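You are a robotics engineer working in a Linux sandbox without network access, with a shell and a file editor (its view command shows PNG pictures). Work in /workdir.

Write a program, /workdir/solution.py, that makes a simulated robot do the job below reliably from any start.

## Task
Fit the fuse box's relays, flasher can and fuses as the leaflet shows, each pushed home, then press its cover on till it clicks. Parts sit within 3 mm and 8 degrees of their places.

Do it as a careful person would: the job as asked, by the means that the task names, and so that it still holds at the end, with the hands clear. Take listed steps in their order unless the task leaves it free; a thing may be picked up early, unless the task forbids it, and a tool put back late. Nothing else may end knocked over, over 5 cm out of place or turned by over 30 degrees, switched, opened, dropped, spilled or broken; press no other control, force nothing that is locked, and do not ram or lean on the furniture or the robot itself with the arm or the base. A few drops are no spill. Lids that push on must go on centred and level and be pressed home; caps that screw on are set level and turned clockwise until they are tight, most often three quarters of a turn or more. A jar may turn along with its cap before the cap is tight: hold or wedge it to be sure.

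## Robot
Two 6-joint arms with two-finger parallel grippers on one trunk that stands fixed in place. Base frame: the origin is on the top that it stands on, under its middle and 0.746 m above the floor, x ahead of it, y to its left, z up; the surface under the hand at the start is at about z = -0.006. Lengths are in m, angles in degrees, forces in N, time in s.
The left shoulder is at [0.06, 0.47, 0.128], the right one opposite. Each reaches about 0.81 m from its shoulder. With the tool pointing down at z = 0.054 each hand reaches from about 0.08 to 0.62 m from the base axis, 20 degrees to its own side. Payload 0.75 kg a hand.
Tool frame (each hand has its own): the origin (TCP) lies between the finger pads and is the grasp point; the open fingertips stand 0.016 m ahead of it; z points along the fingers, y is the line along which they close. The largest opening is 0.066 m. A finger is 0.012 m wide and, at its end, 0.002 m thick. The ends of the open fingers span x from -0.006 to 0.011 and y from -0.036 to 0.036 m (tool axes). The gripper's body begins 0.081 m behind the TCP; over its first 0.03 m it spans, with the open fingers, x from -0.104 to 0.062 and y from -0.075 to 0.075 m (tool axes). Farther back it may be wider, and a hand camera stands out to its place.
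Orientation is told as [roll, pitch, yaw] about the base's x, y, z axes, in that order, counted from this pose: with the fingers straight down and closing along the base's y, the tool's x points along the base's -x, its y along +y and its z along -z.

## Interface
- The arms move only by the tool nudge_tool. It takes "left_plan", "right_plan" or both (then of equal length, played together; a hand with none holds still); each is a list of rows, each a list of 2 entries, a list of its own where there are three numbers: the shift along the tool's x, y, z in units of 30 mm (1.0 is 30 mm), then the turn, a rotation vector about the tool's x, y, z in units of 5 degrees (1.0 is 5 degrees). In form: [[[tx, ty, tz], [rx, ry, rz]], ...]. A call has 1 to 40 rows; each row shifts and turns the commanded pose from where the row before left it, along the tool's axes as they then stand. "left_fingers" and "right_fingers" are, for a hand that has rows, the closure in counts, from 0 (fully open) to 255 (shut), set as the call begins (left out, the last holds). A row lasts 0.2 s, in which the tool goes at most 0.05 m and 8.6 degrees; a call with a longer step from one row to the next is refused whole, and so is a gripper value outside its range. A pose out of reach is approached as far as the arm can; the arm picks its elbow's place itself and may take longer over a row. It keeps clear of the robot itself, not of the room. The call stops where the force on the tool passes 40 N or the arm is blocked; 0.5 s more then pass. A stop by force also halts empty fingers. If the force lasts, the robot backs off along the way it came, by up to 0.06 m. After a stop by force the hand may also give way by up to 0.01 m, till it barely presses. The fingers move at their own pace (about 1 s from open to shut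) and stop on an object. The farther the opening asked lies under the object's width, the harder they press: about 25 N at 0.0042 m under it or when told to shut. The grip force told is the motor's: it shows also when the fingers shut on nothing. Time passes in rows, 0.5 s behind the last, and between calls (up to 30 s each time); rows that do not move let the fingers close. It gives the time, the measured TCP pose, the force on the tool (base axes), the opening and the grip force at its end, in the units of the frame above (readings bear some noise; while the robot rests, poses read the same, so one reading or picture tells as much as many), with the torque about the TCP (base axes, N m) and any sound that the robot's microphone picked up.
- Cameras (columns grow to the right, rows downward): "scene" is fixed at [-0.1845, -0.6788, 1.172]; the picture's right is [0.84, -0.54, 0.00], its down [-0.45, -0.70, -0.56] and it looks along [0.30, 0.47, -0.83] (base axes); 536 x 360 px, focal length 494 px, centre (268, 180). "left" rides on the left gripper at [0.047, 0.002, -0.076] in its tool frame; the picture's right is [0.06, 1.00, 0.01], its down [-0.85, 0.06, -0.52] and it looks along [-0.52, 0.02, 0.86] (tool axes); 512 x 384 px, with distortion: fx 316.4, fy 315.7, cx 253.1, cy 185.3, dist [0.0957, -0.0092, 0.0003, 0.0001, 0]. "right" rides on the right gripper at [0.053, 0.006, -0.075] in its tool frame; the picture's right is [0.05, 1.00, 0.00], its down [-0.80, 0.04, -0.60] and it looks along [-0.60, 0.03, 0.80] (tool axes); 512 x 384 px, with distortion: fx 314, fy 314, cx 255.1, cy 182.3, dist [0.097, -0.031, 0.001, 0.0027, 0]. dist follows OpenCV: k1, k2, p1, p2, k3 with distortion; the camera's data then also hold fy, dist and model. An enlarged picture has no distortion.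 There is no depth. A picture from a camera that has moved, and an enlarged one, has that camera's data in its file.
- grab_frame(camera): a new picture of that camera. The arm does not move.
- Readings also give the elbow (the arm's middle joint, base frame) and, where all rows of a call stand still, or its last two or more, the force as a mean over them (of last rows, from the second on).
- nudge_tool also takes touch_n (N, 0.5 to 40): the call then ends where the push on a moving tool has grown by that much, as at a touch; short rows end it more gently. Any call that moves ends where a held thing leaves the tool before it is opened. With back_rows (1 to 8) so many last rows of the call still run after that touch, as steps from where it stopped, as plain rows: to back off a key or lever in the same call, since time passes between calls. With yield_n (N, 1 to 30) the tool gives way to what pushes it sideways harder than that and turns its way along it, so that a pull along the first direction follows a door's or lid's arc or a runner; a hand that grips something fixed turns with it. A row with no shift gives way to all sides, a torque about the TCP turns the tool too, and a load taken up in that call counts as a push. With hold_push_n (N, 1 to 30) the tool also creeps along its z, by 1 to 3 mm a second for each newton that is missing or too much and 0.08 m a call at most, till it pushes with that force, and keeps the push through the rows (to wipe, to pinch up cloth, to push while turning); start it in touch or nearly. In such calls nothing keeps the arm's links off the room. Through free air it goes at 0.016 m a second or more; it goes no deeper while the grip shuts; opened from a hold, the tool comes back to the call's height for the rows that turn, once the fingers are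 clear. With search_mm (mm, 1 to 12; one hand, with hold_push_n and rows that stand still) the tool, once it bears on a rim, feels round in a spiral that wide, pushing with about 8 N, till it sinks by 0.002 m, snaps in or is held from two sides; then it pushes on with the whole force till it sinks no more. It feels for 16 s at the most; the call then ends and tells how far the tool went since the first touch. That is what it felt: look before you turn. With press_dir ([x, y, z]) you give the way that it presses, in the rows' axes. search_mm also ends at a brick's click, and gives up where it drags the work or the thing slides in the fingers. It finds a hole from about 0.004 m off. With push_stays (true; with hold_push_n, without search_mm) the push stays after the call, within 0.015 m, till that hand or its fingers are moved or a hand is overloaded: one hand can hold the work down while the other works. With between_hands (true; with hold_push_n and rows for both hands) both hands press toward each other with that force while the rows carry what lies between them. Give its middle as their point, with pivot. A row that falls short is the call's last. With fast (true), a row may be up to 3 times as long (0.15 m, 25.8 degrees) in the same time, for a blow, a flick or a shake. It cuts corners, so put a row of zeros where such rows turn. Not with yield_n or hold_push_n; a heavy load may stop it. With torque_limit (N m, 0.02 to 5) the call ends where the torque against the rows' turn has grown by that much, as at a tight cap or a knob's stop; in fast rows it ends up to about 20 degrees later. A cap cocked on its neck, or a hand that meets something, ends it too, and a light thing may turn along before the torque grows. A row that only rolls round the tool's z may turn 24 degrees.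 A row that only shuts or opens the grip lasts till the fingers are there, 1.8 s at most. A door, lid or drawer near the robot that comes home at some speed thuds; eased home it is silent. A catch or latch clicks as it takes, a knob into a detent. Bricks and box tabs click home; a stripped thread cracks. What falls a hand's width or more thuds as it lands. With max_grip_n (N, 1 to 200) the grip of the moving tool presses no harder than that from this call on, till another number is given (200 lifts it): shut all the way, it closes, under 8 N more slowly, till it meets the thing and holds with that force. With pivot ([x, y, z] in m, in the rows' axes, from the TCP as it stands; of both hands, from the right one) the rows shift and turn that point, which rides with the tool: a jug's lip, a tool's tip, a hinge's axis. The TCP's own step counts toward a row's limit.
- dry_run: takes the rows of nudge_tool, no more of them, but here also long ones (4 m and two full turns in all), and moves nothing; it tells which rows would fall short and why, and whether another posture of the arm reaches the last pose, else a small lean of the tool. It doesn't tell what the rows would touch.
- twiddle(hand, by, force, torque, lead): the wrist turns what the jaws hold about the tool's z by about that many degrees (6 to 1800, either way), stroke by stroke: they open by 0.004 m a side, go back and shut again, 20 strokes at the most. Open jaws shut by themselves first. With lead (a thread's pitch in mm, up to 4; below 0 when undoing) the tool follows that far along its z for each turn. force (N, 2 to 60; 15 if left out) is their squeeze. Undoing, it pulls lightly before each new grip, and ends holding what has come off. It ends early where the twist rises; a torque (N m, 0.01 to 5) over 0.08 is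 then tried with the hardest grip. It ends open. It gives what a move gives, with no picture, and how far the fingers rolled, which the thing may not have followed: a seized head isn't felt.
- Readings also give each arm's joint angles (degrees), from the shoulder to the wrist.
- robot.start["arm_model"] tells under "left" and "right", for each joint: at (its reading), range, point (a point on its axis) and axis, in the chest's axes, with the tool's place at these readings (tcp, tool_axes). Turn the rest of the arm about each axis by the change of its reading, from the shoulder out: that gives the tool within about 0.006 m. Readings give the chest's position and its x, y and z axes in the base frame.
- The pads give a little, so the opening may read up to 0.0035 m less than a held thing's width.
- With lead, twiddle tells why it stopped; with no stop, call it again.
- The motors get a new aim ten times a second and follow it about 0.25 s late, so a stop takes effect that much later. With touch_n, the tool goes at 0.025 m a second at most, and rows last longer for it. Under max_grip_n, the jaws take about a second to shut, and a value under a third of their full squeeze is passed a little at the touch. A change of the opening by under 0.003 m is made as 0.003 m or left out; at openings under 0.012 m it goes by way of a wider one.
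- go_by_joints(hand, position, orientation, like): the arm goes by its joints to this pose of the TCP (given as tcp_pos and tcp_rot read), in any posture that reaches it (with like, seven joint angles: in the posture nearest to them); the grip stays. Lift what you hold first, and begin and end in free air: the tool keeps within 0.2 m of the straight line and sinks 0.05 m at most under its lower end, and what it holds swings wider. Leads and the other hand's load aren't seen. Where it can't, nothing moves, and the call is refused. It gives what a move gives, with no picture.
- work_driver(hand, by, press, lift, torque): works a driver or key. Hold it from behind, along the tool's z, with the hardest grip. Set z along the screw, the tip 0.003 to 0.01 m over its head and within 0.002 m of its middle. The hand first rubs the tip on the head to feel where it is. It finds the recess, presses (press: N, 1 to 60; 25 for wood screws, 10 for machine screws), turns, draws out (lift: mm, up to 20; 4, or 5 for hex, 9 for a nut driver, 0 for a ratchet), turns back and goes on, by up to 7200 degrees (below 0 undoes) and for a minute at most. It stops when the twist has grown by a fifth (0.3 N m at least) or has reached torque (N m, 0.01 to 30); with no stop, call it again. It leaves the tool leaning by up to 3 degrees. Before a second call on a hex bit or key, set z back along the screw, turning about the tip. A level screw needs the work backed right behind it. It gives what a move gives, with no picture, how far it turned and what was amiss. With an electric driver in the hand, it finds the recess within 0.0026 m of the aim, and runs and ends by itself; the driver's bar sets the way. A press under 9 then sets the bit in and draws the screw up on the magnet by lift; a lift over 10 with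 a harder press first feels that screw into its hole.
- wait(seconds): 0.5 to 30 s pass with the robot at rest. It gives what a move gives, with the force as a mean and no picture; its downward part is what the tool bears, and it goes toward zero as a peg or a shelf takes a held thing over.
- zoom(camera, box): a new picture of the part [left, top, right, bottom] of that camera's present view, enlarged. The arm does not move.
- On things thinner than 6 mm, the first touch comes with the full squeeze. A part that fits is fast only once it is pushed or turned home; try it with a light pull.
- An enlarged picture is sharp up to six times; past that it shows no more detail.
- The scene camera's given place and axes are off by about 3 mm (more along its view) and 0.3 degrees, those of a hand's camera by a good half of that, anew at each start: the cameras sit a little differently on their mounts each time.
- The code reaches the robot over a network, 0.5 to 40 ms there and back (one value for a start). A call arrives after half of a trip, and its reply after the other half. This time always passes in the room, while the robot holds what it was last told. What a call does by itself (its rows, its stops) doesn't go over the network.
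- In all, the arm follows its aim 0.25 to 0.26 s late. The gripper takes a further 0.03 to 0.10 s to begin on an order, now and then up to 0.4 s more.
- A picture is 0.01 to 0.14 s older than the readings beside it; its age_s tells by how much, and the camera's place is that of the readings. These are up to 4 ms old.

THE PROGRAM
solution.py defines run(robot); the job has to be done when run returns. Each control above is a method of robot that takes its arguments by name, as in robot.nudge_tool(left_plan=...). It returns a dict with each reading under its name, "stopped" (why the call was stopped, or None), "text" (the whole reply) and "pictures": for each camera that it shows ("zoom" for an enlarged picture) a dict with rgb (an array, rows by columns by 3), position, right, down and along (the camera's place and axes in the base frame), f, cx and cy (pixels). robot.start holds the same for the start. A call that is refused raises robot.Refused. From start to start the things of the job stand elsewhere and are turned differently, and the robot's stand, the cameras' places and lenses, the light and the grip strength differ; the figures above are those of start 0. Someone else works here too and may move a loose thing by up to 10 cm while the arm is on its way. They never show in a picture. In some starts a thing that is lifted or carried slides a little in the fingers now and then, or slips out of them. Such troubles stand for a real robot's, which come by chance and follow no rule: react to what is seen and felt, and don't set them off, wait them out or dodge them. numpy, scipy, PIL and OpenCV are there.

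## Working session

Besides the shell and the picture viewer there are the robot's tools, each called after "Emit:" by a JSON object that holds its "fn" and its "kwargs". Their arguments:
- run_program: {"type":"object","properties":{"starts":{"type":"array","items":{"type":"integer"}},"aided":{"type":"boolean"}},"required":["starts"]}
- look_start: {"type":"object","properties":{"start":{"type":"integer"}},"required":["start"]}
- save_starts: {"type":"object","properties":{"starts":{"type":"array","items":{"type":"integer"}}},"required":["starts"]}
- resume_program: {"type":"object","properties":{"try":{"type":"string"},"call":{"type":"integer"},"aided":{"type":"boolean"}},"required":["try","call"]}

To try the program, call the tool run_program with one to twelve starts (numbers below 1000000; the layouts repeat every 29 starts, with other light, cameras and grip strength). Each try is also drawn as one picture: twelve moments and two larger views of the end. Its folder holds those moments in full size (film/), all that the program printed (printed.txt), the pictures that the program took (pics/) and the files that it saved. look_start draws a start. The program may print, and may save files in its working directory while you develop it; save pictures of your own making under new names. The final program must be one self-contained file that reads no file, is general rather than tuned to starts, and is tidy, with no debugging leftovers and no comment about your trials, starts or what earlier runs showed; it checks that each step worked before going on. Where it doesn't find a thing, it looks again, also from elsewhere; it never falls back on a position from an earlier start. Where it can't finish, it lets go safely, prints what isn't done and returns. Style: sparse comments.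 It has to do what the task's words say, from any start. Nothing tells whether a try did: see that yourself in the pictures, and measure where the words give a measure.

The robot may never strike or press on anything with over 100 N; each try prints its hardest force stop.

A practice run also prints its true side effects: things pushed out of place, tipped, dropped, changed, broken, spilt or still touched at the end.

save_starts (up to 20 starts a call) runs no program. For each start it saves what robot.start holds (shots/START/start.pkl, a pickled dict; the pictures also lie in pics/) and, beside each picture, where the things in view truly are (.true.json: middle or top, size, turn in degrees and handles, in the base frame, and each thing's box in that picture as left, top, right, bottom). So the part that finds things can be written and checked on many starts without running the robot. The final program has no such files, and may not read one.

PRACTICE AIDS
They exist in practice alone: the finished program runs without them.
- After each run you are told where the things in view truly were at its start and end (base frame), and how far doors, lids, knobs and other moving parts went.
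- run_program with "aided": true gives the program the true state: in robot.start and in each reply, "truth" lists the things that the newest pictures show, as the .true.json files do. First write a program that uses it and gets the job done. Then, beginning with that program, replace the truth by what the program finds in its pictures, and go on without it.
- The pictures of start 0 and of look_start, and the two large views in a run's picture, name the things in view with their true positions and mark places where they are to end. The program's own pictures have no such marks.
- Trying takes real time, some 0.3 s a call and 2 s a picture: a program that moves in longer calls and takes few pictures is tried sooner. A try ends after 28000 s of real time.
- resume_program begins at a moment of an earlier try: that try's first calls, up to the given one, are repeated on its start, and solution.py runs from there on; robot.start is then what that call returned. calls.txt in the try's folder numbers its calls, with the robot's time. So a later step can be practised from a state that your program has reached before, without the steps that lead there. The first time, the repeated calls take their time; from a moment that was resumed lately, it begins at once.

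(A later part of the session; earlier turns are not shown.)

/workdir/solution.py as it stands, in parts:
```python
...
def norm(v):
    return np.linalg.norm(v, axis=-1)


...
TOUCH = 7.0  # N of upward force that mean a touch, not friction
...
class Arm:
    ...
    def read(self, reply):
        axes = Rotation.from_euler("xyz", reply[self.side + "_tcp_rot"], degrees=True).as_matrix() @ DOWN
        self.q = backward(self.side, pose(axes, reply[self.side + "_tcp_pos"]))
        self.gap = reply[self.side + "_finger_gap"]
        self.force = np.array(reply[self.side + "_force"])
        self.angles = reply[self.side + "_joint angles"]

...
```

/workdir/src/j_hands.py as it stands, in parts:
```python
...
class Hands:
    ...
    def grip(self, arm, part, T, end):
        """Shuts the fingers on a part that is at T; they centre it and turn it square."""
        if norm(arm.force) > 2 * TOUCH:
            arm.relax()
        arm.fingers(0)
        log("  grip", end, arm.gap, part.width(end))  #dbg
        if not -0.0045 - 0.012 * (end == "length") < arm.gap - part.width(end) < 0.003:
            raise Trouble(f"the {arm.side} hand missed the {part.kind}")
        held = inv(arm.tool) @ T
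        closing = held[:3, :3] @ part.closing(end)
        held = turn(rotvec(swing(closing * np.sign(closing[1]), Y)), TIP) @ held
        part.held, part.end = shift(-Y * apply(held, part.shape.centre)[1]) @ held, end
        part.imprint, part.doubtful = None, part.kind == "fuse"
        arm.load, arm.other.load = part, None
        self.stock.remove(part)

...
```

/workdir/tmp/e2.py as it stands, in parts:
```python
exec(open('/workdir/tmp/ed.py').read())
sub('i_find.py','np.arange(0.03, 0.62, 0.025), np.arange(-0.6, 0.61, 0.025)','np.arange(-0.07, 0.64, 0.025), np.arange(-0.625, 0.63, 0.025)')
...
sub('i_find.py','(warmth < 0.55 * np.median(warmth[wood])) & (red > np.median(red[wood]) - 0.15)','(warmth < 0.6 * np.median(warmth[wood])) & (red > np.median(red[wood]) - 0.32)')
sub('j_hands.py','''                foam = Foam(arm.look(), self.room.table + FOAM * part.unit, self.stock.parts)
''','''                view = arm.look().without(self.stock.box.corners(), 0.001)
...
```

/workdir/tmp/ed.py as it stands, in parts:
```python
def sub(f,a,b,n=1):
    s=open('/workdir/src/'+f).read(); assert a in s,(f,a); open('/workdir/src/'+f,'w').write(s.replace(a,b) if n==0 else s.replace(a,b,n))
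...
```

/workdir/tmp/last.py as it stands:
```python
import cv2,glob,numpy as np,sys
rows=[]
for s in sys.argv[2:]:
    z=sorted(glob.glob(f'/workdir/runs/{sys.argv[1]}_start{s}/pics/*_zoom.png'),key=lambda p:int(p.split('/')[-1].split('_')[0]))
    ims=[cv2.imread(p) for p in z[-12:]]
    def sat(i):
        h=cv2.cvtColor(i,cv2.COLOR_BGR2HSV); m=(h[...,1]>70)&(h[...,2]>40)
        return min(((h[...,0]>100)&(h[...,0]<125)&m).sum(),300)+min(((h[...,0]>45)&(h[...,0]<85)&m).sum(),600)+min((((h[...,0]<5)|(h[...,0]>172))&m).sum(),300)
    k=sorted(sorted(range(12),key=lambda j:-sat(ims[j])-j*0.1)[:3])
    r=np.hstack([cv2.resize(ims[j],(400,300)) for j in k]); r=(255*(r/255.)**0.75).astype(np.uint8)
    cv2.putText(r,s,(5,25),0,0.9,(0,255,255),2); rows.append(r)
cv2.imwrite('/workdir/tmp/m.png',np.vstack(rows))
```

View /workdir/tmp/m.png

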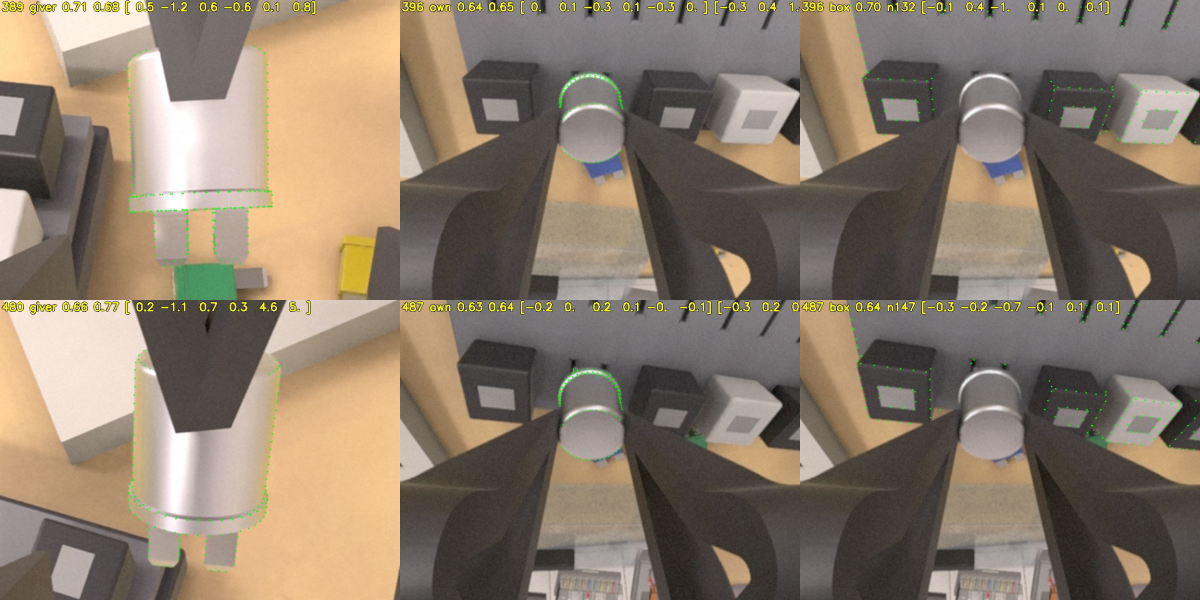

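```bash
cd /workdir && cat > tmp/e3.py <<'E'
exec(open('/workdir/tmp/ed.py').read())
sub('j_hands.py','''        if norm(arm.force) > 2 * TOUCH:
''','''        if norm(arm.force) > (TOUCH if arm.q[2] > 140 else 2 * TOUCH):  # a folded arm gives less
''')
E
python tmp/e3.py && python build.py final && cp solution.py tmp/final_039.py && rm -rf tmp/src_039 && cp -r src tmp/src_039 && diff tmp/final_031.py solution.py; awk 'length>125' solution.py | wc -l; grep -n "open(\|pickle\|truth\|imwrite\|dbg\|log(\"" solution.py | head; python -m pyflakes solution.py 2>&1 | head -5
```

```text
2108 lines
737c737
<         self.leaflet = None
---
>         self.leaflet, self.lane = None, LANE
744a745,750
>     def widen(self, place):
>         """Widens the lane a little toward a part that lies at its edge; False if it doesn't lie there."""
>         marginal = bool(abs(place[1] - self.middle) + 0.11 > self.lane)
>         self.lane += 0.02 * marginal
>         return marginal
> 
754c760
<             gaps = np.min([gaps, self.from_stands(points, 0.44, LANE), distance_from(*self.leaflet, points)], axis=0)
---
>             gaps = np.min([gaps, self.from_stands(points, 0.44, self.lane), distance_from(*self.leaflet, points)], axis=0)
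1211c1217
< def read_leaflet(room, arms):
---
> def read_leaflet(room, arms, box):
1231c1237
<                     room.middle = frame[1, 3]
---
>                     room.middle = (frame[1, 3] + box.T[1, 3]) / 2
1238c1244
< CELLS = np.array(list(itertools.product(np.arange(0.03, 0.62, 0.025), np.arange(-0.6, 0.61, 0.025))))
---
> CELLS = np.array(list(itertools.product(np.arange(-0.07, 0.64, 0.025), np.arange(-0.625, 0.63, 0.025))))
1244c1250
<     low, high = np.array([(-50, -40, 30, -45, 40, -170), (100, 45, 140, 45, 120, 170)])
---
>     low, high = np.array([(-50, -40, 30, -45, 40, -170), (120, 45, 140, 45, 120, 170)])
1337c1343
<             pale = seen & (warmth < 0.55 * np.median(warmth[wood])) & (red > np.median(red[wood]) - 0.15)
---
>             pale = seen & (warmth < 0.6 * np.median(warmth[wood])) & (red > np.median(red[wood]) - 0.32)
1601a1608,1609
>             if self.room.widen(part.middle):
>                 return self.pick(part, seat)
1689c1697
<         if norm(arm.force) > 2 * TOUCH:
---
>         if norm(arm.force) > (TOUCH if arm.q[2] > 140 else 2 * TOUCH):  # a folded arm gives less
1749c1757,1758
<                 foam = Foam(arm.look(), self.room.table + FOAM * part.unit, self.stock.parts)
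---
>                 view = arm.look().without(self.stock.box.corners(), 0.001)
>                 foam = Foam(view, self.room.table + FOAM * part.unit, self.stock.parts)
1806c1815,1817
<         H = fit.T if fit.score > 0.45 else H
---
>         sight = unit(apply(H, part.shape.centre) - view.camera[:3, 3])
>         farther = sight @ deviation(fit.T, H, part.shape.centre)[:3]
>         H = shift(sight * (np.clip(farther, -0.003, 0.003) - farther)) @ fit.T if fit.score > 0.45 else H
2037c2048
<         self.stock.plan = self.stock.plan or read_leaflet(self.room, self.arms) + [("cover", None)]
---
>         self.stock.plan = self.stock.plan or read_leaflet(self.room, self.arms, self.box) + [("cover", None)]
0
python3.13: No module named pyflakes
```

Emit:
{"fn": "run_program", "kwargs": {"starts": [366,367,368,369,370,371,372,373,374,375,376,390]}}

```text
start 366: the program ran to its end; ended at 918 s after 668 calls; force stops 0; side effects: none; picture: runs/039_start366/film.png
truly, at the start (base frame, m): fuse box middle [0.125, 0.029, 0.008], turned -84.0 degrees; red fuse middle [0.365, 0.208, -0.003], turned -112.0 degrees; yellow fuse middle [0.22, 0.066, -0.003], turned -177.0 degrees; green fuse middle [0.377, 0.057, -0.003], turned -171.0 degrees; blue fuse middle [0.347, 0.12, -0.003], turned -92.0 degrees; orange fuse middle [0.268, 0.121, -0.003], turned -58.0 degrees; green fuse middle [0.084, 0.222, -0.003], turned -10.0 degrees; yellow fuse middle [0.308, 0.221, -0.003], turned -3.0 degrees; orange fuse middle [0.17, 0.324, -0.003], turned 79.0 degrees; black relay middle [0.041, -0.259, 0.007], turned -178.0 degrees; white relay middle [0.02, -0.106, 0.007], turned -110.0 degrees; black relay middle [0.305, -0.31, 0.007], turned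 -39.0 degrees; flasher can middle [0.261, -0.009, 0.007], turned -76.0 degrees; black relay middle [0.324, 0.046, 0.007], turned -149.0 degrees; fuse box cover middle [0.367, -0.124, 0.023], turned 85.0 degrees; fuse block middle [0.204, 0.218, 0.003], turned -87.0 degrees
truly, at the end (base frame, m): fuse box middle [0.124, 0.026, 0.008], turned -83.0 degrees; red fuse middle [0.093, 0.101, 0.026], turned -83.0 degrees; yellow fuse middle [0.096, 0.082, 0.026], turned 97.0 degrees; yellow fuse middle [0.109, -0.035, 0.026], turned 97.0 degrees; green fuse middle [0.107, -0.015, 0.026], turned 97.0 degrees; blue fuse middle [0.102, 0.023, 0.026], turned 97.0 degrees; orange fuse middle [0.105, 0.004, 0.026], turned 97.0 degrees; green fuse middle [0.1, 0.043, 0.026], turned 97.0 degrees; yellow fuse middle [0.098, 0.062, 0.026], turned 97.0 degrees; orange fuse middle [0.111, -0.054, 0.026], turned -83.0 degrees; black relay middle [0.155, -0.046, 0.028], turned -83.0 degrees; white relay middle [0.143, 0.066, 0.029], turned -83.0 degrees; black relay middle [0.147, 0.029, 0.028], turned -83.0 degrees; flasher can middle [0.152, -0.009, 0.031], turned -83.0 degrees; black relay middle [0.138, 0.103, 0.029], turned -83.0 degrees; fuse box cover middle [0.124, 0.026, 0.042], turned 97.0 degrees
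Setback: the fuse isn't where it lay.
Done: all parts are pushed home and the cover has clicked on.

start 367: the program ran to its end; ended at 990 s after 708 calls; force stops 0; side effects: none; picture: runs/039_start367/film.png
truly, at the start (base frame, m): fuse box middle [0.203, -0.176, 0.008], turned -85.0 degrees; red fuse middle [0.355, -0.244, -0.002], turned -52.0 degrees; yellow fuse middle [0.155, 0.162, -0.002], turned -17.0 degrees; yellow fuse middle [0.472, -0.001, -0.002], turned 162.0 degrees; green fuse middle [0.088, 0.019, -0.002], turned 177.0 degrees; blue fuse middle [0.338, 0.178, -0.002], turned -67.0 degrees; orange fuse middle [0.175, -0.014, -0.002], turned 14.0 degrees; green fuse middle [0.416, -0.002, -0.002], turned -43.0 degrees; yellow fuse middle [0.286, -0.094, -0.002], turned 168.0 degrees; orange fuse middle [0.416, 0.16, -0.002], turned -50.0 degrees; black relay middle [0.467, -0.397, 0.008], turned -65.0 degrees; white relay middle [0.22, -0.426, 0.008], turned 97.0 degrees; black relay middle [0.282, -0.159, 0.008], turned -70.0 degrees; flasher can middle [0.327, -0.097, 0.008], turned 155.0 degrees; black relay middle [0.128, -0.3, 0.008], turned -127.0 degrees; fuse box cover middle [0.43, -0.182, 0.023], turned -81.0 degrees
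truly, at the end (base frame, m): fuse box middle [0.2, -0.182, 0.008], turned -84.0 degrees; red fuse middle [0.171, -0.107, 0.027], turned -84.0 degrees; yellow fuse middle [0.175, -0.145, 0.027], turned -84.0 degrees; yellow fuse middle [0.172, -0.126, 0.027], turned -84.0 degrees; green fuse middle [0.183, -0.223, 0.027], turned -84.0 degrees; blue fuse middle [0.179, -0.184, 0.027], turned -84.0 degrees; orange fuse middle [0.187, -0.261, 0.027], turned 96.0 degrees; green fuse middle [0.177, -0.165, 0.027], turned -84.0 degrees; yellow fuse middle [0.185, -0.242, 0.027], turned -84.0 degrees; orange fuse middle [0.181, -0.203, 0.027], turned -84.0 degrees; black relay middle [0.23, -0.253, 0.029], turned 96.0 degrees; white relay middle [0.219, -0.142, 0.029], turned 96.0 degrees; black relay middle [0.215, -0.106, 0.029], turned 96.0 degrees; flasher can middle [0.226, -0.216, 0.031], turned 96.0 degrees; black relay middle [0.223, -0.179, 0.03], turned 96.0 degrees; fuse box cover middle [0.2, -0.182, 0.042], turned 96.0 degrees
Done: all parts are pushed home and the cover has clicked on.

start 368: the program ran to its end; ended at 984 s after 721 calls; force stops 0; side effects: none; picture: runs/039_start368/film.png
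truly, at the start (base frame, m): fuse box middle [0.196, -0.102, 0.01], turned 150.0 degrees; red fuse middle [0.197, 0.051, 0.0], turned -104.0 degrees; yellow fuse middle [0.086, 0.041, 0.0], turned -49.0 degrees; yellow fuse middle [0.353, 0.034, 0.0], turned 87.0 degrees; green fuse middle [0.239, 0.215, 0.0], turned -34.0 degrees; blue fuse middle [0.348, 0.229, 0.0], turned -87.0 degrees; orange fuse middle [0.472, -0.2, 0.0], turned 66.0 degrees; green fuse middle [0.434, 0.143, 0.0], turned -126.0 degrees; yellow fuse middle [0.476, -0.086, 0.0], turned 179.0 degrees; orange fuse middle [0.071, 0.144, 0.0], turned -108.0 degrees; black relay middle [0.398, -0.356, 0.009], turned -84.0 degrees; white relay middle [0.103, -0.327, 0.009], turned -177.0 degrees; black relay middle [0.4, -0.291, 0.009], turned 58.0 degrees; flasher can middle [0.286, -0.412, 0.01], turned -112.0 degrees; black relay middle [0.133, -0.219, 0.009], turned -62.0 degrees; fuse box cover middle [0.372, -0.116, 0.025], turned -81.0 degrees
truly, at the end (base frame, m): fuse box middle [0.193, -0.111, 0.01], turned 151.0 degrees; red fuse middle [0.272, -0.131, 0.029], turned 151.0 degrees; yellow fuse middle [0.254, -0.121, 0.029], turned 151.0 degrees; yellow fuse middle [0.237, -0.112, 0.03], turned 151.0 degrees; green fuse middle [0.169, -0.073, 0.029], turned 151.0 degrees; blue fuse middle [0.203, -0.092, 0.029], turned 151.0 degrees; orange fuse middle [0.186, -0.083, 0.029], turned -29.0 degrees; green fuse middle [0.22, -0.102, 0.03], turned 151.0 degrees; yellow fuse middle [0.152, -0.064, 0.029], turned -29.0 degrees; orange fuse middle [0.134, -0.054, 0.029], turned 151.0 degrees; black relay middle [0.116, -0.094, 0.031], turned 151.0 degrees; white relay middle [0.214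, -0.15, 0.031], turned 151.0 degrees; black relay middle [0.246, -0.168, 0.032], turned 151.0 degrees; flasher can middle [0.148, -0.114, 0.034], turned -29.0 degrees; black relay middle [0.181, -0.132, 0.031], turned 151.0 degrees; fuse box cover middle [0.193, -0.111, 0.045], turned -29.0 degrees
Setback: the fuse isn't where it lay.
Done: all parts are pushed home and the cover has clicked on.

start 369: the program ran to its end; ended at 942 s after 696 calls; force stops 0; side effects: none; picture: runs/039_start369/film.png
truly, at the start (base frame, m): fuse box middle [0.232, 0.008, 0.005], turned -98.0 degrees; red fuse middle [0.428, 0.281, -0.005], turned -137.0 degrees; yellow fuse middle [0.154, 0.18, -0.005], turned -71.0 degrees; yellow fuse middle [0.111, 0.045, -0.005], turned 58.0 degrees; green fuse middle [0.359, 0.354, -0.005], turned 28.0 degrees; blue fuse middle [0.124, 0.094, -0.005], turned -50.0 degrees; orange fuse middle [0.442, 0.12, -0.005], turned -79.0 degrees; green fuse middle [0.277, 0.34, -0.005], turned 14.0 degrees; yellow fuse middle [0.077, 0.237, -0.005], turned -160.0 degrees; orange fuse middle [0.389, 0.157, -0.005], turned 107.0 degrees; black relay middle [0.081, -0.102, 0.004], turned 52.0 degrees; white relay middle [0.312, -0.268, 0.004], turned -85.0 degrees; black relay middle [0.372, -0.181, 0.004], turned -9.0 degrees; flasher can middle [0.096, -0.249, 0.005], turned 178.0 degrees; black relay middle [0.174, -0.302, 0.004], turned -23.0 degrees; fuse box cover middle [0.352, -0.005, 0.021], turned -100.0 degrees
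truly, at the end (base frame, m): fuse box middle [0.23, 0.0, 0.005], turned -98.0 degrees; red fuse middle [0.219, 0.084, 0.025], turned 82.0 degrees; yellow fuse middle [0.217, 0.064, 0.025], turned -98.0 degrees; yellow fuse middle [0.214, 0.044, 0.025], turned -98.0 degrees; green fuse middle [0.202, -0.037, 0.025], turned -98.0 degrees; blue fuse middle [0.207, 0.003, 0.025], turned -98.0 degrees; orange fuse middle [0.204, -0.017, 0.025], turned -98.0 degrees; green fuse middle [0.211, 0.023, 0.025], turned -98.0 degrees; yellow fuse middle [0.199, -0.057, 0.025], turned -98.0 degrees; orange fuse middle [0.196, -0.078, 0.025], turned -98.0 degrees; black relay middle [0.242, -0.08, 0.027], turned 82.0 degrees; white relay middle [0.259, 0.035, 0.027], turned -98.0 degrees; black relay middle [0.253, -0.003, 0.027], turned -98.0 degrees; flasher can middle [0.248, -0.042, 0.03], turned -98.0 degrees; black relay middle [0.265, 0.074, 0.027], turned -98.0 degrees; fuse box cover middle [0.23, 0.0, 0.041], turned 82.0 degrees
Done: all parts are pushed home and the cover has clicked on.

start 370: the program ran to its end; ended at 907 s after 697 calls; force stops 0; side effects: none; picture: runs/039_start370/film.png
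truly, at the start (base frame, m): fuse box middle [0.293, 0.019, 0.007], turned -81.0 degrees; red fuse middle [0.089, 0.114, -0.004], turned 42.0 degrees; yellow fuse middle [0.116, 0.233, -0.004], turned -3.0 degrees; yellow fuse middle [0.351, 0.367, -0.004], turned 141.0 degrees; green fuse middle [0.466, 0.303, -0.004], turned -10.0 degrees; blue fuse middle [0.16, 0.253, -0.004], turned 88.0 degrees; orange fuse middle [0.129, 0.04, -0.004], turned -180.0 degrees; green fuse middle [0.394, 0.247, -0.004], turned 51.0 degrees; yellow fuse middle [0.154, 0.184, -0.004], turned 114.0 degrees; orange fuse middle [0.171, 0.098, -0.004], turned 18.0 degrees; black relay middle [0.445, -0.08, 0.006], turned -92.0 degrees; white relay middle [0.065, -0.074, 0.006], turned -144.0 degrees; black relay middle [0.313, -0.256, 0.006], turned -104.0 degrees; flasher can middle [0.423, -0.143, 0.007], turned -78.0 degrees; black relay middle [0.315, -0.14, 0.019], turned 90.0 degrees; fuse box cover middle [0.405, 0.06, 0.022], turned -80.0 degrees
truly, at the end (base frame, m): fuse box middle [0.29, 0.024, 0.007], turned -81.0 degrees; red fuse middle [0.255, 0.101, 0.026], turned 99.0 degrees; yellow fuse middle [0.258, 0.081, 0.026], turned 99.0 degrees; yellow fuse middle [0.277, -0.039, 0.026], turned -81.0 degrees; green fuse middle [0.264, 0.041, 0.026], turned -81.0 degrees; blue fuse middle [0.268, 0.021, 0.026], turned -81.0 degrees; orange fuse middle [0.271, 0.001, 0.026], turned -81.0 degrees; green fuse middle [0.273, -0.019, 0.026], turned 99.0 degrees; yellow fuse middle [0.261, 0.061, 0.026], turned 99.0 degrees; orange fuse middle [0.281, -0.059, 0.027], turned 99.0 degrees; black relay middle [0.313, 0.028, 0.029], turned -81.0 degrees; white relay middle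 [0.308, 0.067, 0.029], turned -81.0 degrees; black relay middle [0.301, 0.104, 0.029], turned -81.0 degrees; flasher can middle [0.32, -0.01, 0.031], turned -81.0 degrees; black relay middle [0.325, -0.048, 0.028], turned 99.0 degrees; fuse box cover middle [0.29, 0.024, 0.042], turned 99.0 degrees
Setback: the can isn't where it lay.
Setback: the fuse slid in the fingers.
Setback: the fuse slid in the fingers.
Done: all parts are pushed home and the cover has clicked on.

start 371: the program ran to its end; ended at 1105 s after 836 calls; force stops 0; side effects: none; picture: runs/039_start371/film.png
truly, at the start (base frame, m): fuse box middle [0.169, 0.035, 0.008], turned -90.0 degrees; red fuse middle [0.273, 0.12, -0.002], turned 157.0 degrees; yellow fuse middle [0.147, 0.221, -0.002], turned 72.0 degrees; yellow fuse middle [0.355, 0.156, -0.002], turned -2.0 degrees; green fuse middle [0.294, 0.04, -0.002], turned -62.0 degrees; blue fuse middle [0.332, 0.331, -0.002], turned -51.0 degrees; orange fuse middle [0.465, 0.23, -0.002], turned 2.0 degrees; green fuse middle [0.159, 0.369, -0.002], turned 13.0 degrees; yellow fuse middle [0.418, 0.294, -0.002], turned 36.0 degrees; orange fuse middle [0.426, 0.154, -0.002], turned -17.0 degrees; black relay middle [0.118, -0.184, 0.007], turned -123.0 degrees; white relay middle [0.258, -0.049, 0.007], turned -71.0 degrees; black relay middle [0.402, -0.17, 0.007], turned 110.0 degrees; flasher can middle [0.254, -0.268, 0.008], turned -170.0 degrees; black relay middle [0.09, -0.288, 0.007], turned 21.0 degrees; fuse box cover middle [0.413, 0.002, 0.023], turned -83.0 degrees
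truly, at the end (base frame, m): fuse box middle [0.169, 0.037, 0.008], turned -89.0 degrees; red fuse middle [0.146, 0.115, 0.027], turned 91.0 degrees; yellow fuse middle [0.149, -0.022, 0.027], turned -89.0 degrees; yellow fuse middle [0.147, 0.095, 0.027], turned -89.0 degrees; green fuse middle [0.147, 0.056, 0.027], turned -89.0 degrees; blue fuse middle [0.148, 0.037, 0.027], turned -89.0 degrees; orange fuse middle [0.148, 0.017, 0.027], turned -89.0 degrees; green fuse middle [0.148, -0.002, 0.027], turned -89.0 degrees; yellow fuse middle [0.147, 0.076, 0.027], turned -89.0 degrees; orange fuse middle [0.149, -0.042, 0.027], turned -89.0 degrees; black relay middle [0.191, 0.112, 0.029], turned -89.0 degrees; white relay middle [0.191, 0.075, 0.03], turned -89.0 degrees; black relay middle [0.192, 0.037, 0.029], turned -89.0 degrees; flasher can middle [0.193, 0.0, 0.032], turned -89.0 degrees; black relay middle [0.193, -0.037, 0.029], turned -89.0 degrees; fuse box cover middle [0.169, 0.037, 0.043], turned 91.0 degrees
Setback: the left hand missed the fuse.
Setback: the fuse isn't where it lay.
Setback: the fuse isn't where it lay.
Done: all parts are pushed home and the cover has clicked on.

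start 372: the program ran to its end; ended at 1097 s after 799 calls; force stops 0; side effects: none; picture: runs/039_start372/film.png
truly, at the start (base frame, m): fuse box middle [0.28, 0.025, 0.012], turned -80.0 degrees; red fuse middle [0.408, 0.299, 0.001], turned -56.0 degrees; yellow fuse middle [0.076, 0.061, 0.001], turned -9.0 degrees; yellow fuse middle [0.225, 0.282, 0.001], turned -26.0 degrees; green fuse middle [0.082, 0.282, 0.001], turned -171.0 degrees; blue fuse middle [0.499, 0.22, 0.001], turned 5.0 degrees; orange fuse middle [0.073, 0.156, 0.001], turned -8.0 degrees; green fuse middle [0.19, -0.086, 0.001], turned 131.0 degrees; yellow fuse middle [0.387, 0.183, 0.001], turned -134.0 degrees; black relay middle [0.159, 0.063, 0.011], turned 134.0 degrees; white relay middle [0.12, -0.115, 0.011], turned 47.0 degrees; black relay middle [0.157, -0.273, 0.011], turned 6.0 degrees; flasher can middle [0.423, -0.178, 0.011], turned -117.0 degrees; black relay middle [0.396, -0.243, 0.011], turned -99.0 degrees; fuse box cover middle [0.406, -0.006, 0.027], turned -90.0 degrees; green connector holder middle [0.364, 0.436, 0.027], turned 19.0 degrees
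truly, at the end (base frame, m): fuse box middle [0.278, 0.026, 0.012], turned -81.0 degrees; red fuse middle [0.243, 0.099, 0.03], turned 99.0 degrees; yellow fuse middle [0.266, -0.036, 0.03], turned 99.0 degrees; yellow fuse middle [0.25, 0.061, 0.03], turned -81.0 degrees; green fuse middle [0.263, -0.016, 0.031], turned -81.0 degrees; blue fuse middle [0.257, 0.022, 0.031], turned -81.0 degrees; orange fuse middle [0.26, 0.003, 0.03], turned 99.0 degrees; green fuse middle [0.253, 0.042, 0.03], turned 99.0 degrees; yellow fuse middle [0.247, 0.08, 0.03], turned 99.0 degrees; orange fuse middle [0.269, -0.055, 0.03], turned -81.0 degrees; black relay middle [0.313, -0.044, 0.033], turned 99.0 degrees; white relay middle [0.295, 0.066, 0.033], turned -81.0 degrees; black relay middle [0.301, 0.03, 0.032], turned -81.0 degrees; flasher can middle [0.307, -0.007, 0.035], turned -81.0 degrees; fuse box cover middle [0.278, 0.026, 0.046], turned -80.0 degrees; routing fork middle [0.296, 0.413, 0.036], turned -71.0 degrees
Setback: the fuse slid in the fingers.
Done: all parts are pushed home and the cover has clicked on.

start 373: the program ran to its end; ended at 924 s after 703 calls; force stops 0; side effects: none; picture: runs/039_start373/film.png
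truly, at the start (base frame, m): fuse box middle [0.242, -0.061, 0.009], turned -98.0 degrees; red fuse middle [0.096, 0.104, -0.001], turned 128.0 degrees; yellow fuse middle [0.27, 0.261, -0.001], turned -42.0 degrees; yellow fuse middle [0.467, 0.045, -0.001], turned -110.0 degrees; green fuse middle [0.08, 0.032, -0.001], turned 147.0 degrees; blue fuse middle [0.395, 0.097, -0.001], turned 41.0 degrees; orange fuse middle [0.47, -0.072, -0.001], turned -58.0 degrees; green fuse middle [0.079, 0.159, -0.001], turned -153.0 degrees; yellow fuse middle [0.154, 0.156, -0.001], turned 82.0 degrees; orange fuse middle [0.449, 0.135, -0.001], turned 109.0 degrees; black relay middle [0.384, -0.287, 0.008], turned 1.0 degrees; white relay middle [0.054, -0.227, 0.008], turned -27.0 degrees; black relay middle [0.424, -0.21, 0.008], turned -1.0 degrees; flasher can middle [0.116, -0.171, 0.009], turned 20.0 degrees; black relay middle [0.355, -0.385, 0.008], turned 132.0 degrees; fuse box cover middle [0.362, -0.079, 0.025], turned -99.0 degrees
truly, at the end (base frame, m): fuse box middle [0.242, -0.063, 0.009], turned -97.0 degrees; red fuse middle [0.23, 0.018, 0.028], turned -97.0 degrees; yellow fuse middle [0.225, -0.021, 0.028], turned 83.0 degrees; yellow fuse middle [0.213, -0.12, 0.029], turned 83.0 degrees; green fuse middle [0.216, -0.1, 0.029], turned 83.0 degrees; blue fuse middle [0.22, -0.061, 0.028], turned 83.0 degrees; orange fuse middle [0.211, -0.14, 0.028], turned -97.0 degrees; green fuse middle [0.222, -0.041, 0.028], turned 83.0 degrees; yellow fuse middle [0.227, -0.002, 0.028], turned 83.0 degrees; orange fuse middle [0.218, -0.08, 0.028], turned 83.0 degrees; black relay middle [0.256, -0.141, 0.03], turned 83.0 degrees; white relay middle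 [0.269, -0.029, 0.031], turned -97.0 degrees; black relay middle [0.274, 0.009, 0.03], turned -97.0 degrees; flasher can middle [0.261, -0.104, 0.033], turned 83.0 degrees; black relay middle [0.266, -0.066, 0.031], turned 83.0 degrees; fuse box cover middle [0.242, -0.063, 0.044], turned -97.0 degrees
Done: all parts are pushed home and the cover has clicked on.

start 374: the program ran to its end; ended at 938 s after 667 calls; force stops 0; side effects: none; picture: runs/039_start374/film.png
truly, at the start (base frame, m): fuse box middle [0.236, -0.01, 0.013], turned -99.0 degrees; red fuse middle [0.237, 0.13, 0.002], turned 151.0 degrees; yellow fuse middle [0.119, -0.033, 0.002], turned -147.0 degrees; yellow fuse middle [0.092, 0.096, 0.002], turned -80.0 degrees; green fuse middle [0.389, 0.287, 0.002], turned -16.0 degrees; blue fuse middle [0.166, 0.265, 0.002], turned -92.0 degrees; orange fuse middle [0.337, 0.048, 0.002], turned -144.0 degrees; green fuse middle [0.329, 0.268, 0.003], turned -93.0 degrees; yellow fuse middle [0.268, 0.322, 0.002], turned 150.0 degrees; orange fuse middle [0.324, 0.302, 0.002], turned -142.0 degrees; white relay middle [0.137, 0.062, 0.012], turned 98.0 degrees; black relay middle [0.272, -0.319, 0.012], turned -14.0 degrees; flasher can middle [0.326, -0.099, 0.013], turned 99.0 degrees; black relay middle [0.33, -0.027, 0.012], turned 132.0 degrees; fuse box cover middle [0.452, 0.112, 0.029], turned -101.0 degrees; relay block middle [0.257, -0.213, 0.008], turned 86.0 degrees
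truly, at the end (base frame, m): fuse box middle [0.236, -0.01, 0.013], turned -99.0 degrees; red fuse middle [0.226, 0.075, 0.033], turned -99.0 degrees; yellow fuse middle [0.204, -0.068, 0.033], turned -99.0 degrees; yellow fuse middle [0.223, 0.055, 0.033], turned -99.0 degrees; green fuse middle [0.217, 0.014, 0.033], turned -99.0 degrees; blue fuse middle [0.213, -0.007, 0.033], turned -99.0 degrees; orange fuse middle [0.21, -0.027, 0.033], turned -99.0 degrees; green fuse middle [0.208, -0.048, 0.033], turned -99.0 degrees; yellow fuse middle [0.22, 0.034, 0.033], turned -99.0 degrees; orange fuse middle [0.201, -0.088, 0.033], turned -99.0 degrees; black relay middle [0.26, -0.014, 0.036], turned -99.0 degrees; white relay middle [0.265, 0.025, 0.035], turned -99.0 degrees; black relay middle [0.272, 0.064, 0.035], turned -99.0 degrees; flasher can middle [0.255, -0.053, 0.038], turned -99.0 degrees; black relay middle [0.248, -0.091, 0.035], turned 81.0 degrees; fuse box cover middle [0.236, -0.01, 0.049], turned 82.0 degrees
Done: all parts are pushed home and the cover has clicked on.

start 375: the program ran to its end; ended at 1072 s after 788 calls; force stops 0; side effects: none; picture: runs/039_start375/film.png
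truly, at the start (base frame, m): fuse box middle [0.264, -0.002, 0.006], turned -86.0 degrees; red fuse middle [0.273, 0.375, -0.004], turned -170.0 degrees; yellow fuse middle [0.091, 0.02, -0.004], turned 113.0 degrees; yellow fuse middle [0.464, 0.16, -0.004], turned -67.0 degrees; green fuse middle [0.167, 0.046, -0.004], turned 12.0 degrees; blue fuse middle [0.176, -0.024, -0.004], turned -174.0 degrees; orange fuse middle [0.054, 0.097, -0.004], turned -125.0 degrees; green fuse middle [0.12, 0.122, -0.004], turned -154.0 degrees; yellow fuse middle [0.253, 0.298, -0.004], turned 128.0 degrees; orange fuse middle [0.375, 0.168, -0.004], turned 159.0 degrees; black relay middle [0.078, -0.222, 0.005], turned 11.0 degrees; white relay middle [0.291, -0.336, 0.005], turned -69.0 degrees; black relay middle [0.171, -0.098, 0.005], turned 62.0 degrees; flasher can middle [0.171, -0.229, 0.006], turned 42.0 degrees; black relay middle [0.415, -0.168, 0.005], turned 136.0 degrees; fuse box cover middle [0.397, 0.03, 0.021], turned -76.0 degrees
truly, at the end (base frame, m): fuse box middle [0.262, -0.003, 0.006], turned -86.0 degrees; red fuse middle [0.234, 0.075, 0.025], turned -86.0 degrees; yellow fuse middle [0.235, 0.055, 0.025], turned 94.0 degrees; yellow fuse middle [0.244, -0.064, 0.025], turned -86.0 degrees; green fuse middle [0.242, -0.044, 0.025], turned 94.0 degrees; blue fuse middle [0.24, -0.004, 0.025], turned 94.0 degrees; orange fuse middle [0.242, -0.024, 0.025], turned 94.0 degrees; green fuse middle [0.238, 0.016, 0.025], turned 94.0 degrees; yellow fuse middle [0.236, 0.035, 0.025], turned -86.0 degrees; orange fuse middle [0.246, -0.084, 0.025], turned -86.0 degrees; black relay middle [0.285, -0.001, 0.028], turned -86.0 degrees; white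 relay middle [0.282, 0.037, 0.027], turned -86.0 degrees; black relay middle [0.279, 0.075, 0.027], turned 94.0 degrees; flasher can middle [0.287, -0.039, 0.03], turned 94.0 degrees; black relay middle [0.291, -0.077, 0.027], turned 94.0 degrees; fuse box cover middle [0.262, -0.003, 0.041], turned -86.0 degrees
Done: all parts are pushed home and the cover has clicked on.

start 376: the program ran to its end; ended at 1097 s after 779 calls; force stops 0; side effects: none; picture: runs/039_start376/film.png
truly, at the start (base frame, m): fuse box middle [0.249, -0.046, 0.013], turned -82.0 degrees; red fuse middle [0.44, 0.183, 0.002], turned -115.0 degrees; yellow fuse middle [0.274, 0.291, 0.002], turned 88.0 degrees; yellow fuse middle [0.304, 0.085, 0.002], turned -54.0 degrees; green fuse middle [0.13, 0.013, 0.002], turned -108.0 degrees; blue fuse middle [0.09, 0.287, 0.002], turned -6.0 degrees; orange fuse middle [0.406, 0.253, 0.002], turned 105.0 degrees; green fuse middle [0.322, 0.296, 0.002], turned -102.0 degrees; yellow fuse middle [0.08, 0.114, 0.002], turned -68.0 degrees; orange fuse middle [0.145, 0.088, 0.002], turned -102.0 degrees; black relay middle [0.045, -0.197, 0.012], turned -15.0 degrees; white relay middle [0.128, -0.168, 0.012], turned 18.0 degrees; black relay middle [0.436, -0.262, 0.012], turned 153.0 degrees; flasher can middle [0.391, -0.182, 0.012], turned -166.0 degrees; black relay middle [0.322, -0.333, 0.012], turned -37.0 degrees; fuse box cover middle [0.399, 0.005, 0.028], turned 90.0 degrees
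truly, at the end (base frame, m): fuse box middle [0.248, -0.044, 0.013], turned -82.0 degrees; red fuse middle [0.216, 0.031, 0.032], turned -82.0 degrees; yellow fuse middle [0.235, -0.105, 0.031], turned 98.0 degrees; yellow fuse middle [0.221, -0.008, 0.032], turned 98.0 degrees; blue fuse middle [0.228, -0.047, 0.032], turned -82.0 degrees; orange fuse middle [0.238, -0.124, 0.032], turned 98.0 degrees; green fuse middle [0.233, -0.085, 0.032], turned 98.0 degrees; yellow fuse middle [0.219, 0.011, 0.032], turned 98.0 degrees; orange fuse middle [0.23, -0.066, 0.032], turned 98.0 degrees; black relay middle [0.272, -0.04, 0.034], turned 98.0 degrees; white relay middle [0.265, -0.004, 0.034], turned -82.0 degrees; black relay middle [0.26, 0.033, 0.034], turned -82.0 degrees; flasher can middle [0.276, -0.077, 0.036], turned 98.0 degrees; black relay middle [0.281, -0.114, 0.033], turned 98.0 degrees; fuse box cover middle [0.248, -0.044, 0.047], turned 98.0 degrees; routing fork middle [0.327, 0.424, 0.034], turned -70.0 degrees
Done: all parts are pushed home and the cover has clicked on.

start 390: the program ran to its end; ended at 891 s after 668 calls; force stops 0; side effects: none; picture: runs/039_start390/film.png
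truly, at the start (base frame, m): fuse box middle [0.201, 0.026, 0.01], turned -25.0 degrees; red fuse middle [0.052, 0.13, 0.0], turned -66.0 degrees; yellow fuse middle [0.448, 0.23, 0.0], turned -146.0 degrees; yellow fuse middle [0.126, 0.188, 0.0], turned 77.0 degrees; green fuse middle [0.193, 0.195, 0.0], turned -156.0 degrees; blue fuse middle [0.491, 0.139, 0.0], turned -121.0 degrees; orange fuse middle [0.447, 0.158, 0.0], turned 37.0 degrees; green fuse middle [0.35, 0.339, 0.0], turned 8.0 degrees; yellow fuse middle [0.112, 0.262, 0.0], turned -45.0 degrees; orange fuse middle [0.178, 0.319, 0.0], turned 22.0 degrees; black relay middle [0.185, -0.098, 0.01], turned 27.0 degrees; white relay middle [0.356, -0.243, 0.01], turned -39.0 degrees; black relay middle [0.04, -0.162, 0.01], turned 28.0 degrees; flasher can middle [0.347, -0.154, 0.01], turned -16.0 degrees; black relay middle [0.213, -0.343, 0.01], turned -61.0 degrees; fuse box cover middle [0.389, -0.01, 0.026], turned -95.0 degrees
truly, at the end (base frame, m): fuse box middle [0.201, 0.02, 0.01], turned -25.0 degrees; red fuse middle [0.116, 0.035, 0.03], turned -25.0 degrees; yellow fuse middle [0.135, 0.026, 0.031], turned 155.0 degrees; yellow fuse middle [0.154, 0.017, 0.031], turned 155.0 degrees; green fuse middle [0.228, -0.019, 0.03], turned 155.0 degrees; blue fuse middle [0.191, -0.001, 0.03], turned 155.0 degrees; orange fuse middle [0.266, -0.036, 0.03], turned 155.0 degrees; green fuse middle [0.172, 0.008, 0.03], turned 155.0 degrees; yellow fuse middle [0.247, -0.027, 0.03], turned 155.0 degrees; orange fuse middle [0.21, -0.01, 0.03], turned 155.0 degrees; black relay middle [0.283, 0.009, 0.032], turned -25.0 degrees; white relay middle [0.176, 0.059, 0.032], turned -25.0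 degrees; black relay middle [0.212, 0.042, 0.032], turned -25.0 degrees; flasher can middle [0.247, 0.025, 0.035], turned -25.0 degrees; black relay middle [0.14, 0.076, 0.033], turned -25.0 degrees; fuse box cover middle [0.201, 0.02, 0.046], turned 154.0 degrees
Setback: the fuse slid in the fingers.
Setback: the fuse slid in the fingers.
Done: all parts are pushed home and the cover has clicked on.
```

```bash
cd /workdir && cmp solution.py tmp/final_039.py && echo same && wc -l solution.py && python -m py_compile solution.py && echo ok; grep -nE "open\(|imwrite|\.save\(|truth|pickle|np\.load" solution.py | head; python tmp/last.py 039 372 376; ls runs | tail -14
```

```text
same
2108 solution.py
ok
038_start364
038_start365
039_start366
039_start367
039_start368
039_start369
039_start370
039_start371
039_start372
039_start373
039_start374
039_start375
039_start376
039_start390
```

View /workdir/tmp/m.png

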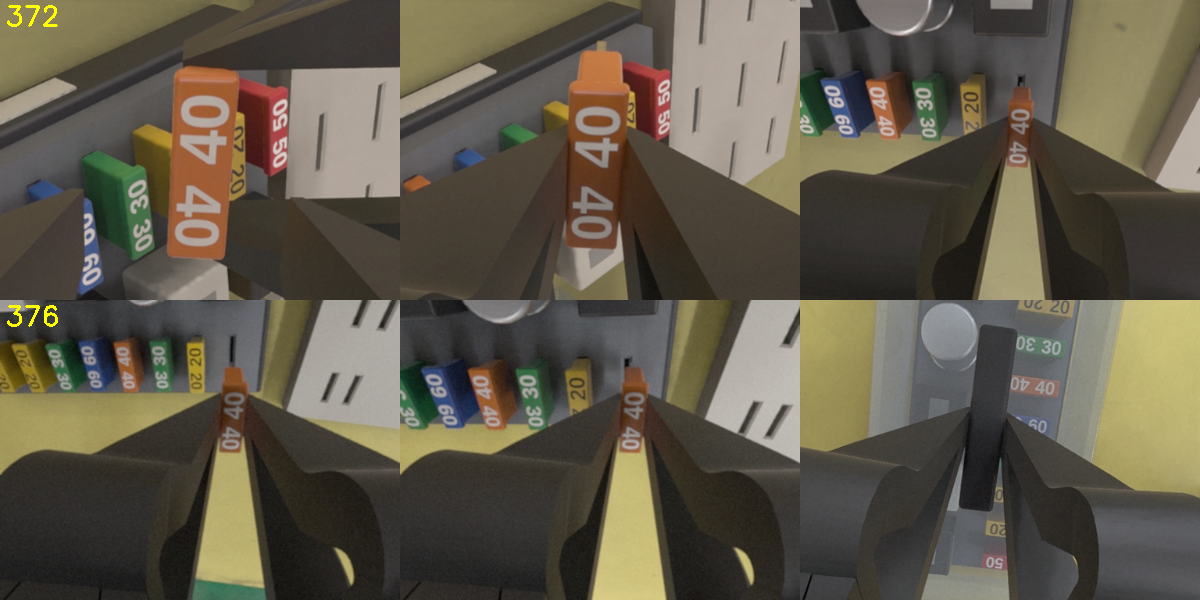

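```bash
cd /workdir && for s in 366 367 368 369 370 371 372 373 374 375 376 390; do echo "== $s"; cat runs/039_start$s/printed.txt | tail -20; done
```

```text
== 366
Setback: the fuse isn't where it lay.
Done: all parts are pushed home and the cover has clicked on.
== 367
Done: all parts are pushed home and the cover has clicked on.
== 368
Setback: the fuse isn't where it lay.
Done: all parts are pushed home and the cover has clicked on.
== 369
Done: all parts are pushed home and the cover has clicked on.
== 370
Setback: the can isn't where it lay.
Setback: the fuse slid in the fingers.
Setback: the fuse slid in the fingers.
Done: all parts are pushed home and the cover has clicked on.
== 371
Setback: the left hand missed the fuse.
Setback: the fuse isn't where it lay.
Setback: the fuse isn't where it lay.
Done: all parts are pushed home and the cover has clicked on.
== 372
Setback: the fuse slid in the fingers.
Done: all parts are pushed home and the cover has clicked on.
== 373
Done: all parts are pushed home and the cover has clicked on.
== 374
Done: all parts are pushed home and the cover has clicked on.
== 375
Done: all parts are pushed home and the cover has clicked on.
== 376
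Done: all parts are pushed home and the cover has clicked on.
== 390
Setback: the fuse slid in the fingers.
Setback: the fuse slid in the fingers.
Done: all parts are pushed home and the cover has clicked on.
```

```bash
cd /workdir && ls runs/039_start372 runs/039_start372/film; ls runs/039_start372/pics | tail -12; ls runs/039_start376/pics | tail -12
```

```text
runs/039_start372:
calls.txt
film
film.png
pics
printed.txt
solution.py

runs/039_start372/film:
00_0s.png
01_45s.png
02_96s.png
03_137s.png
04_205s.png
05_286s.png
06_354s.png
07_489s.png
08_673s.png
09_828s.png
10_969s.png
11_1097s.png
820_zoom.json
820_zoom.png
832_zoom.json
832_zoom.png
834_zoom.json
834_zoom.png
842_zoom.json
842_zoom.png
843_zoom.json
843_zoom.png
846_zoom.json
846_zoom.png
793_zoom.json
793_zoom.png
808_zoom.json
808_zoom.png
810_zoom.json
810_zoom.png
817_zoom.json
817_zoom.png
818_zoom.json
818_zoom.png
821_zoom.json
821_zoom.png
```

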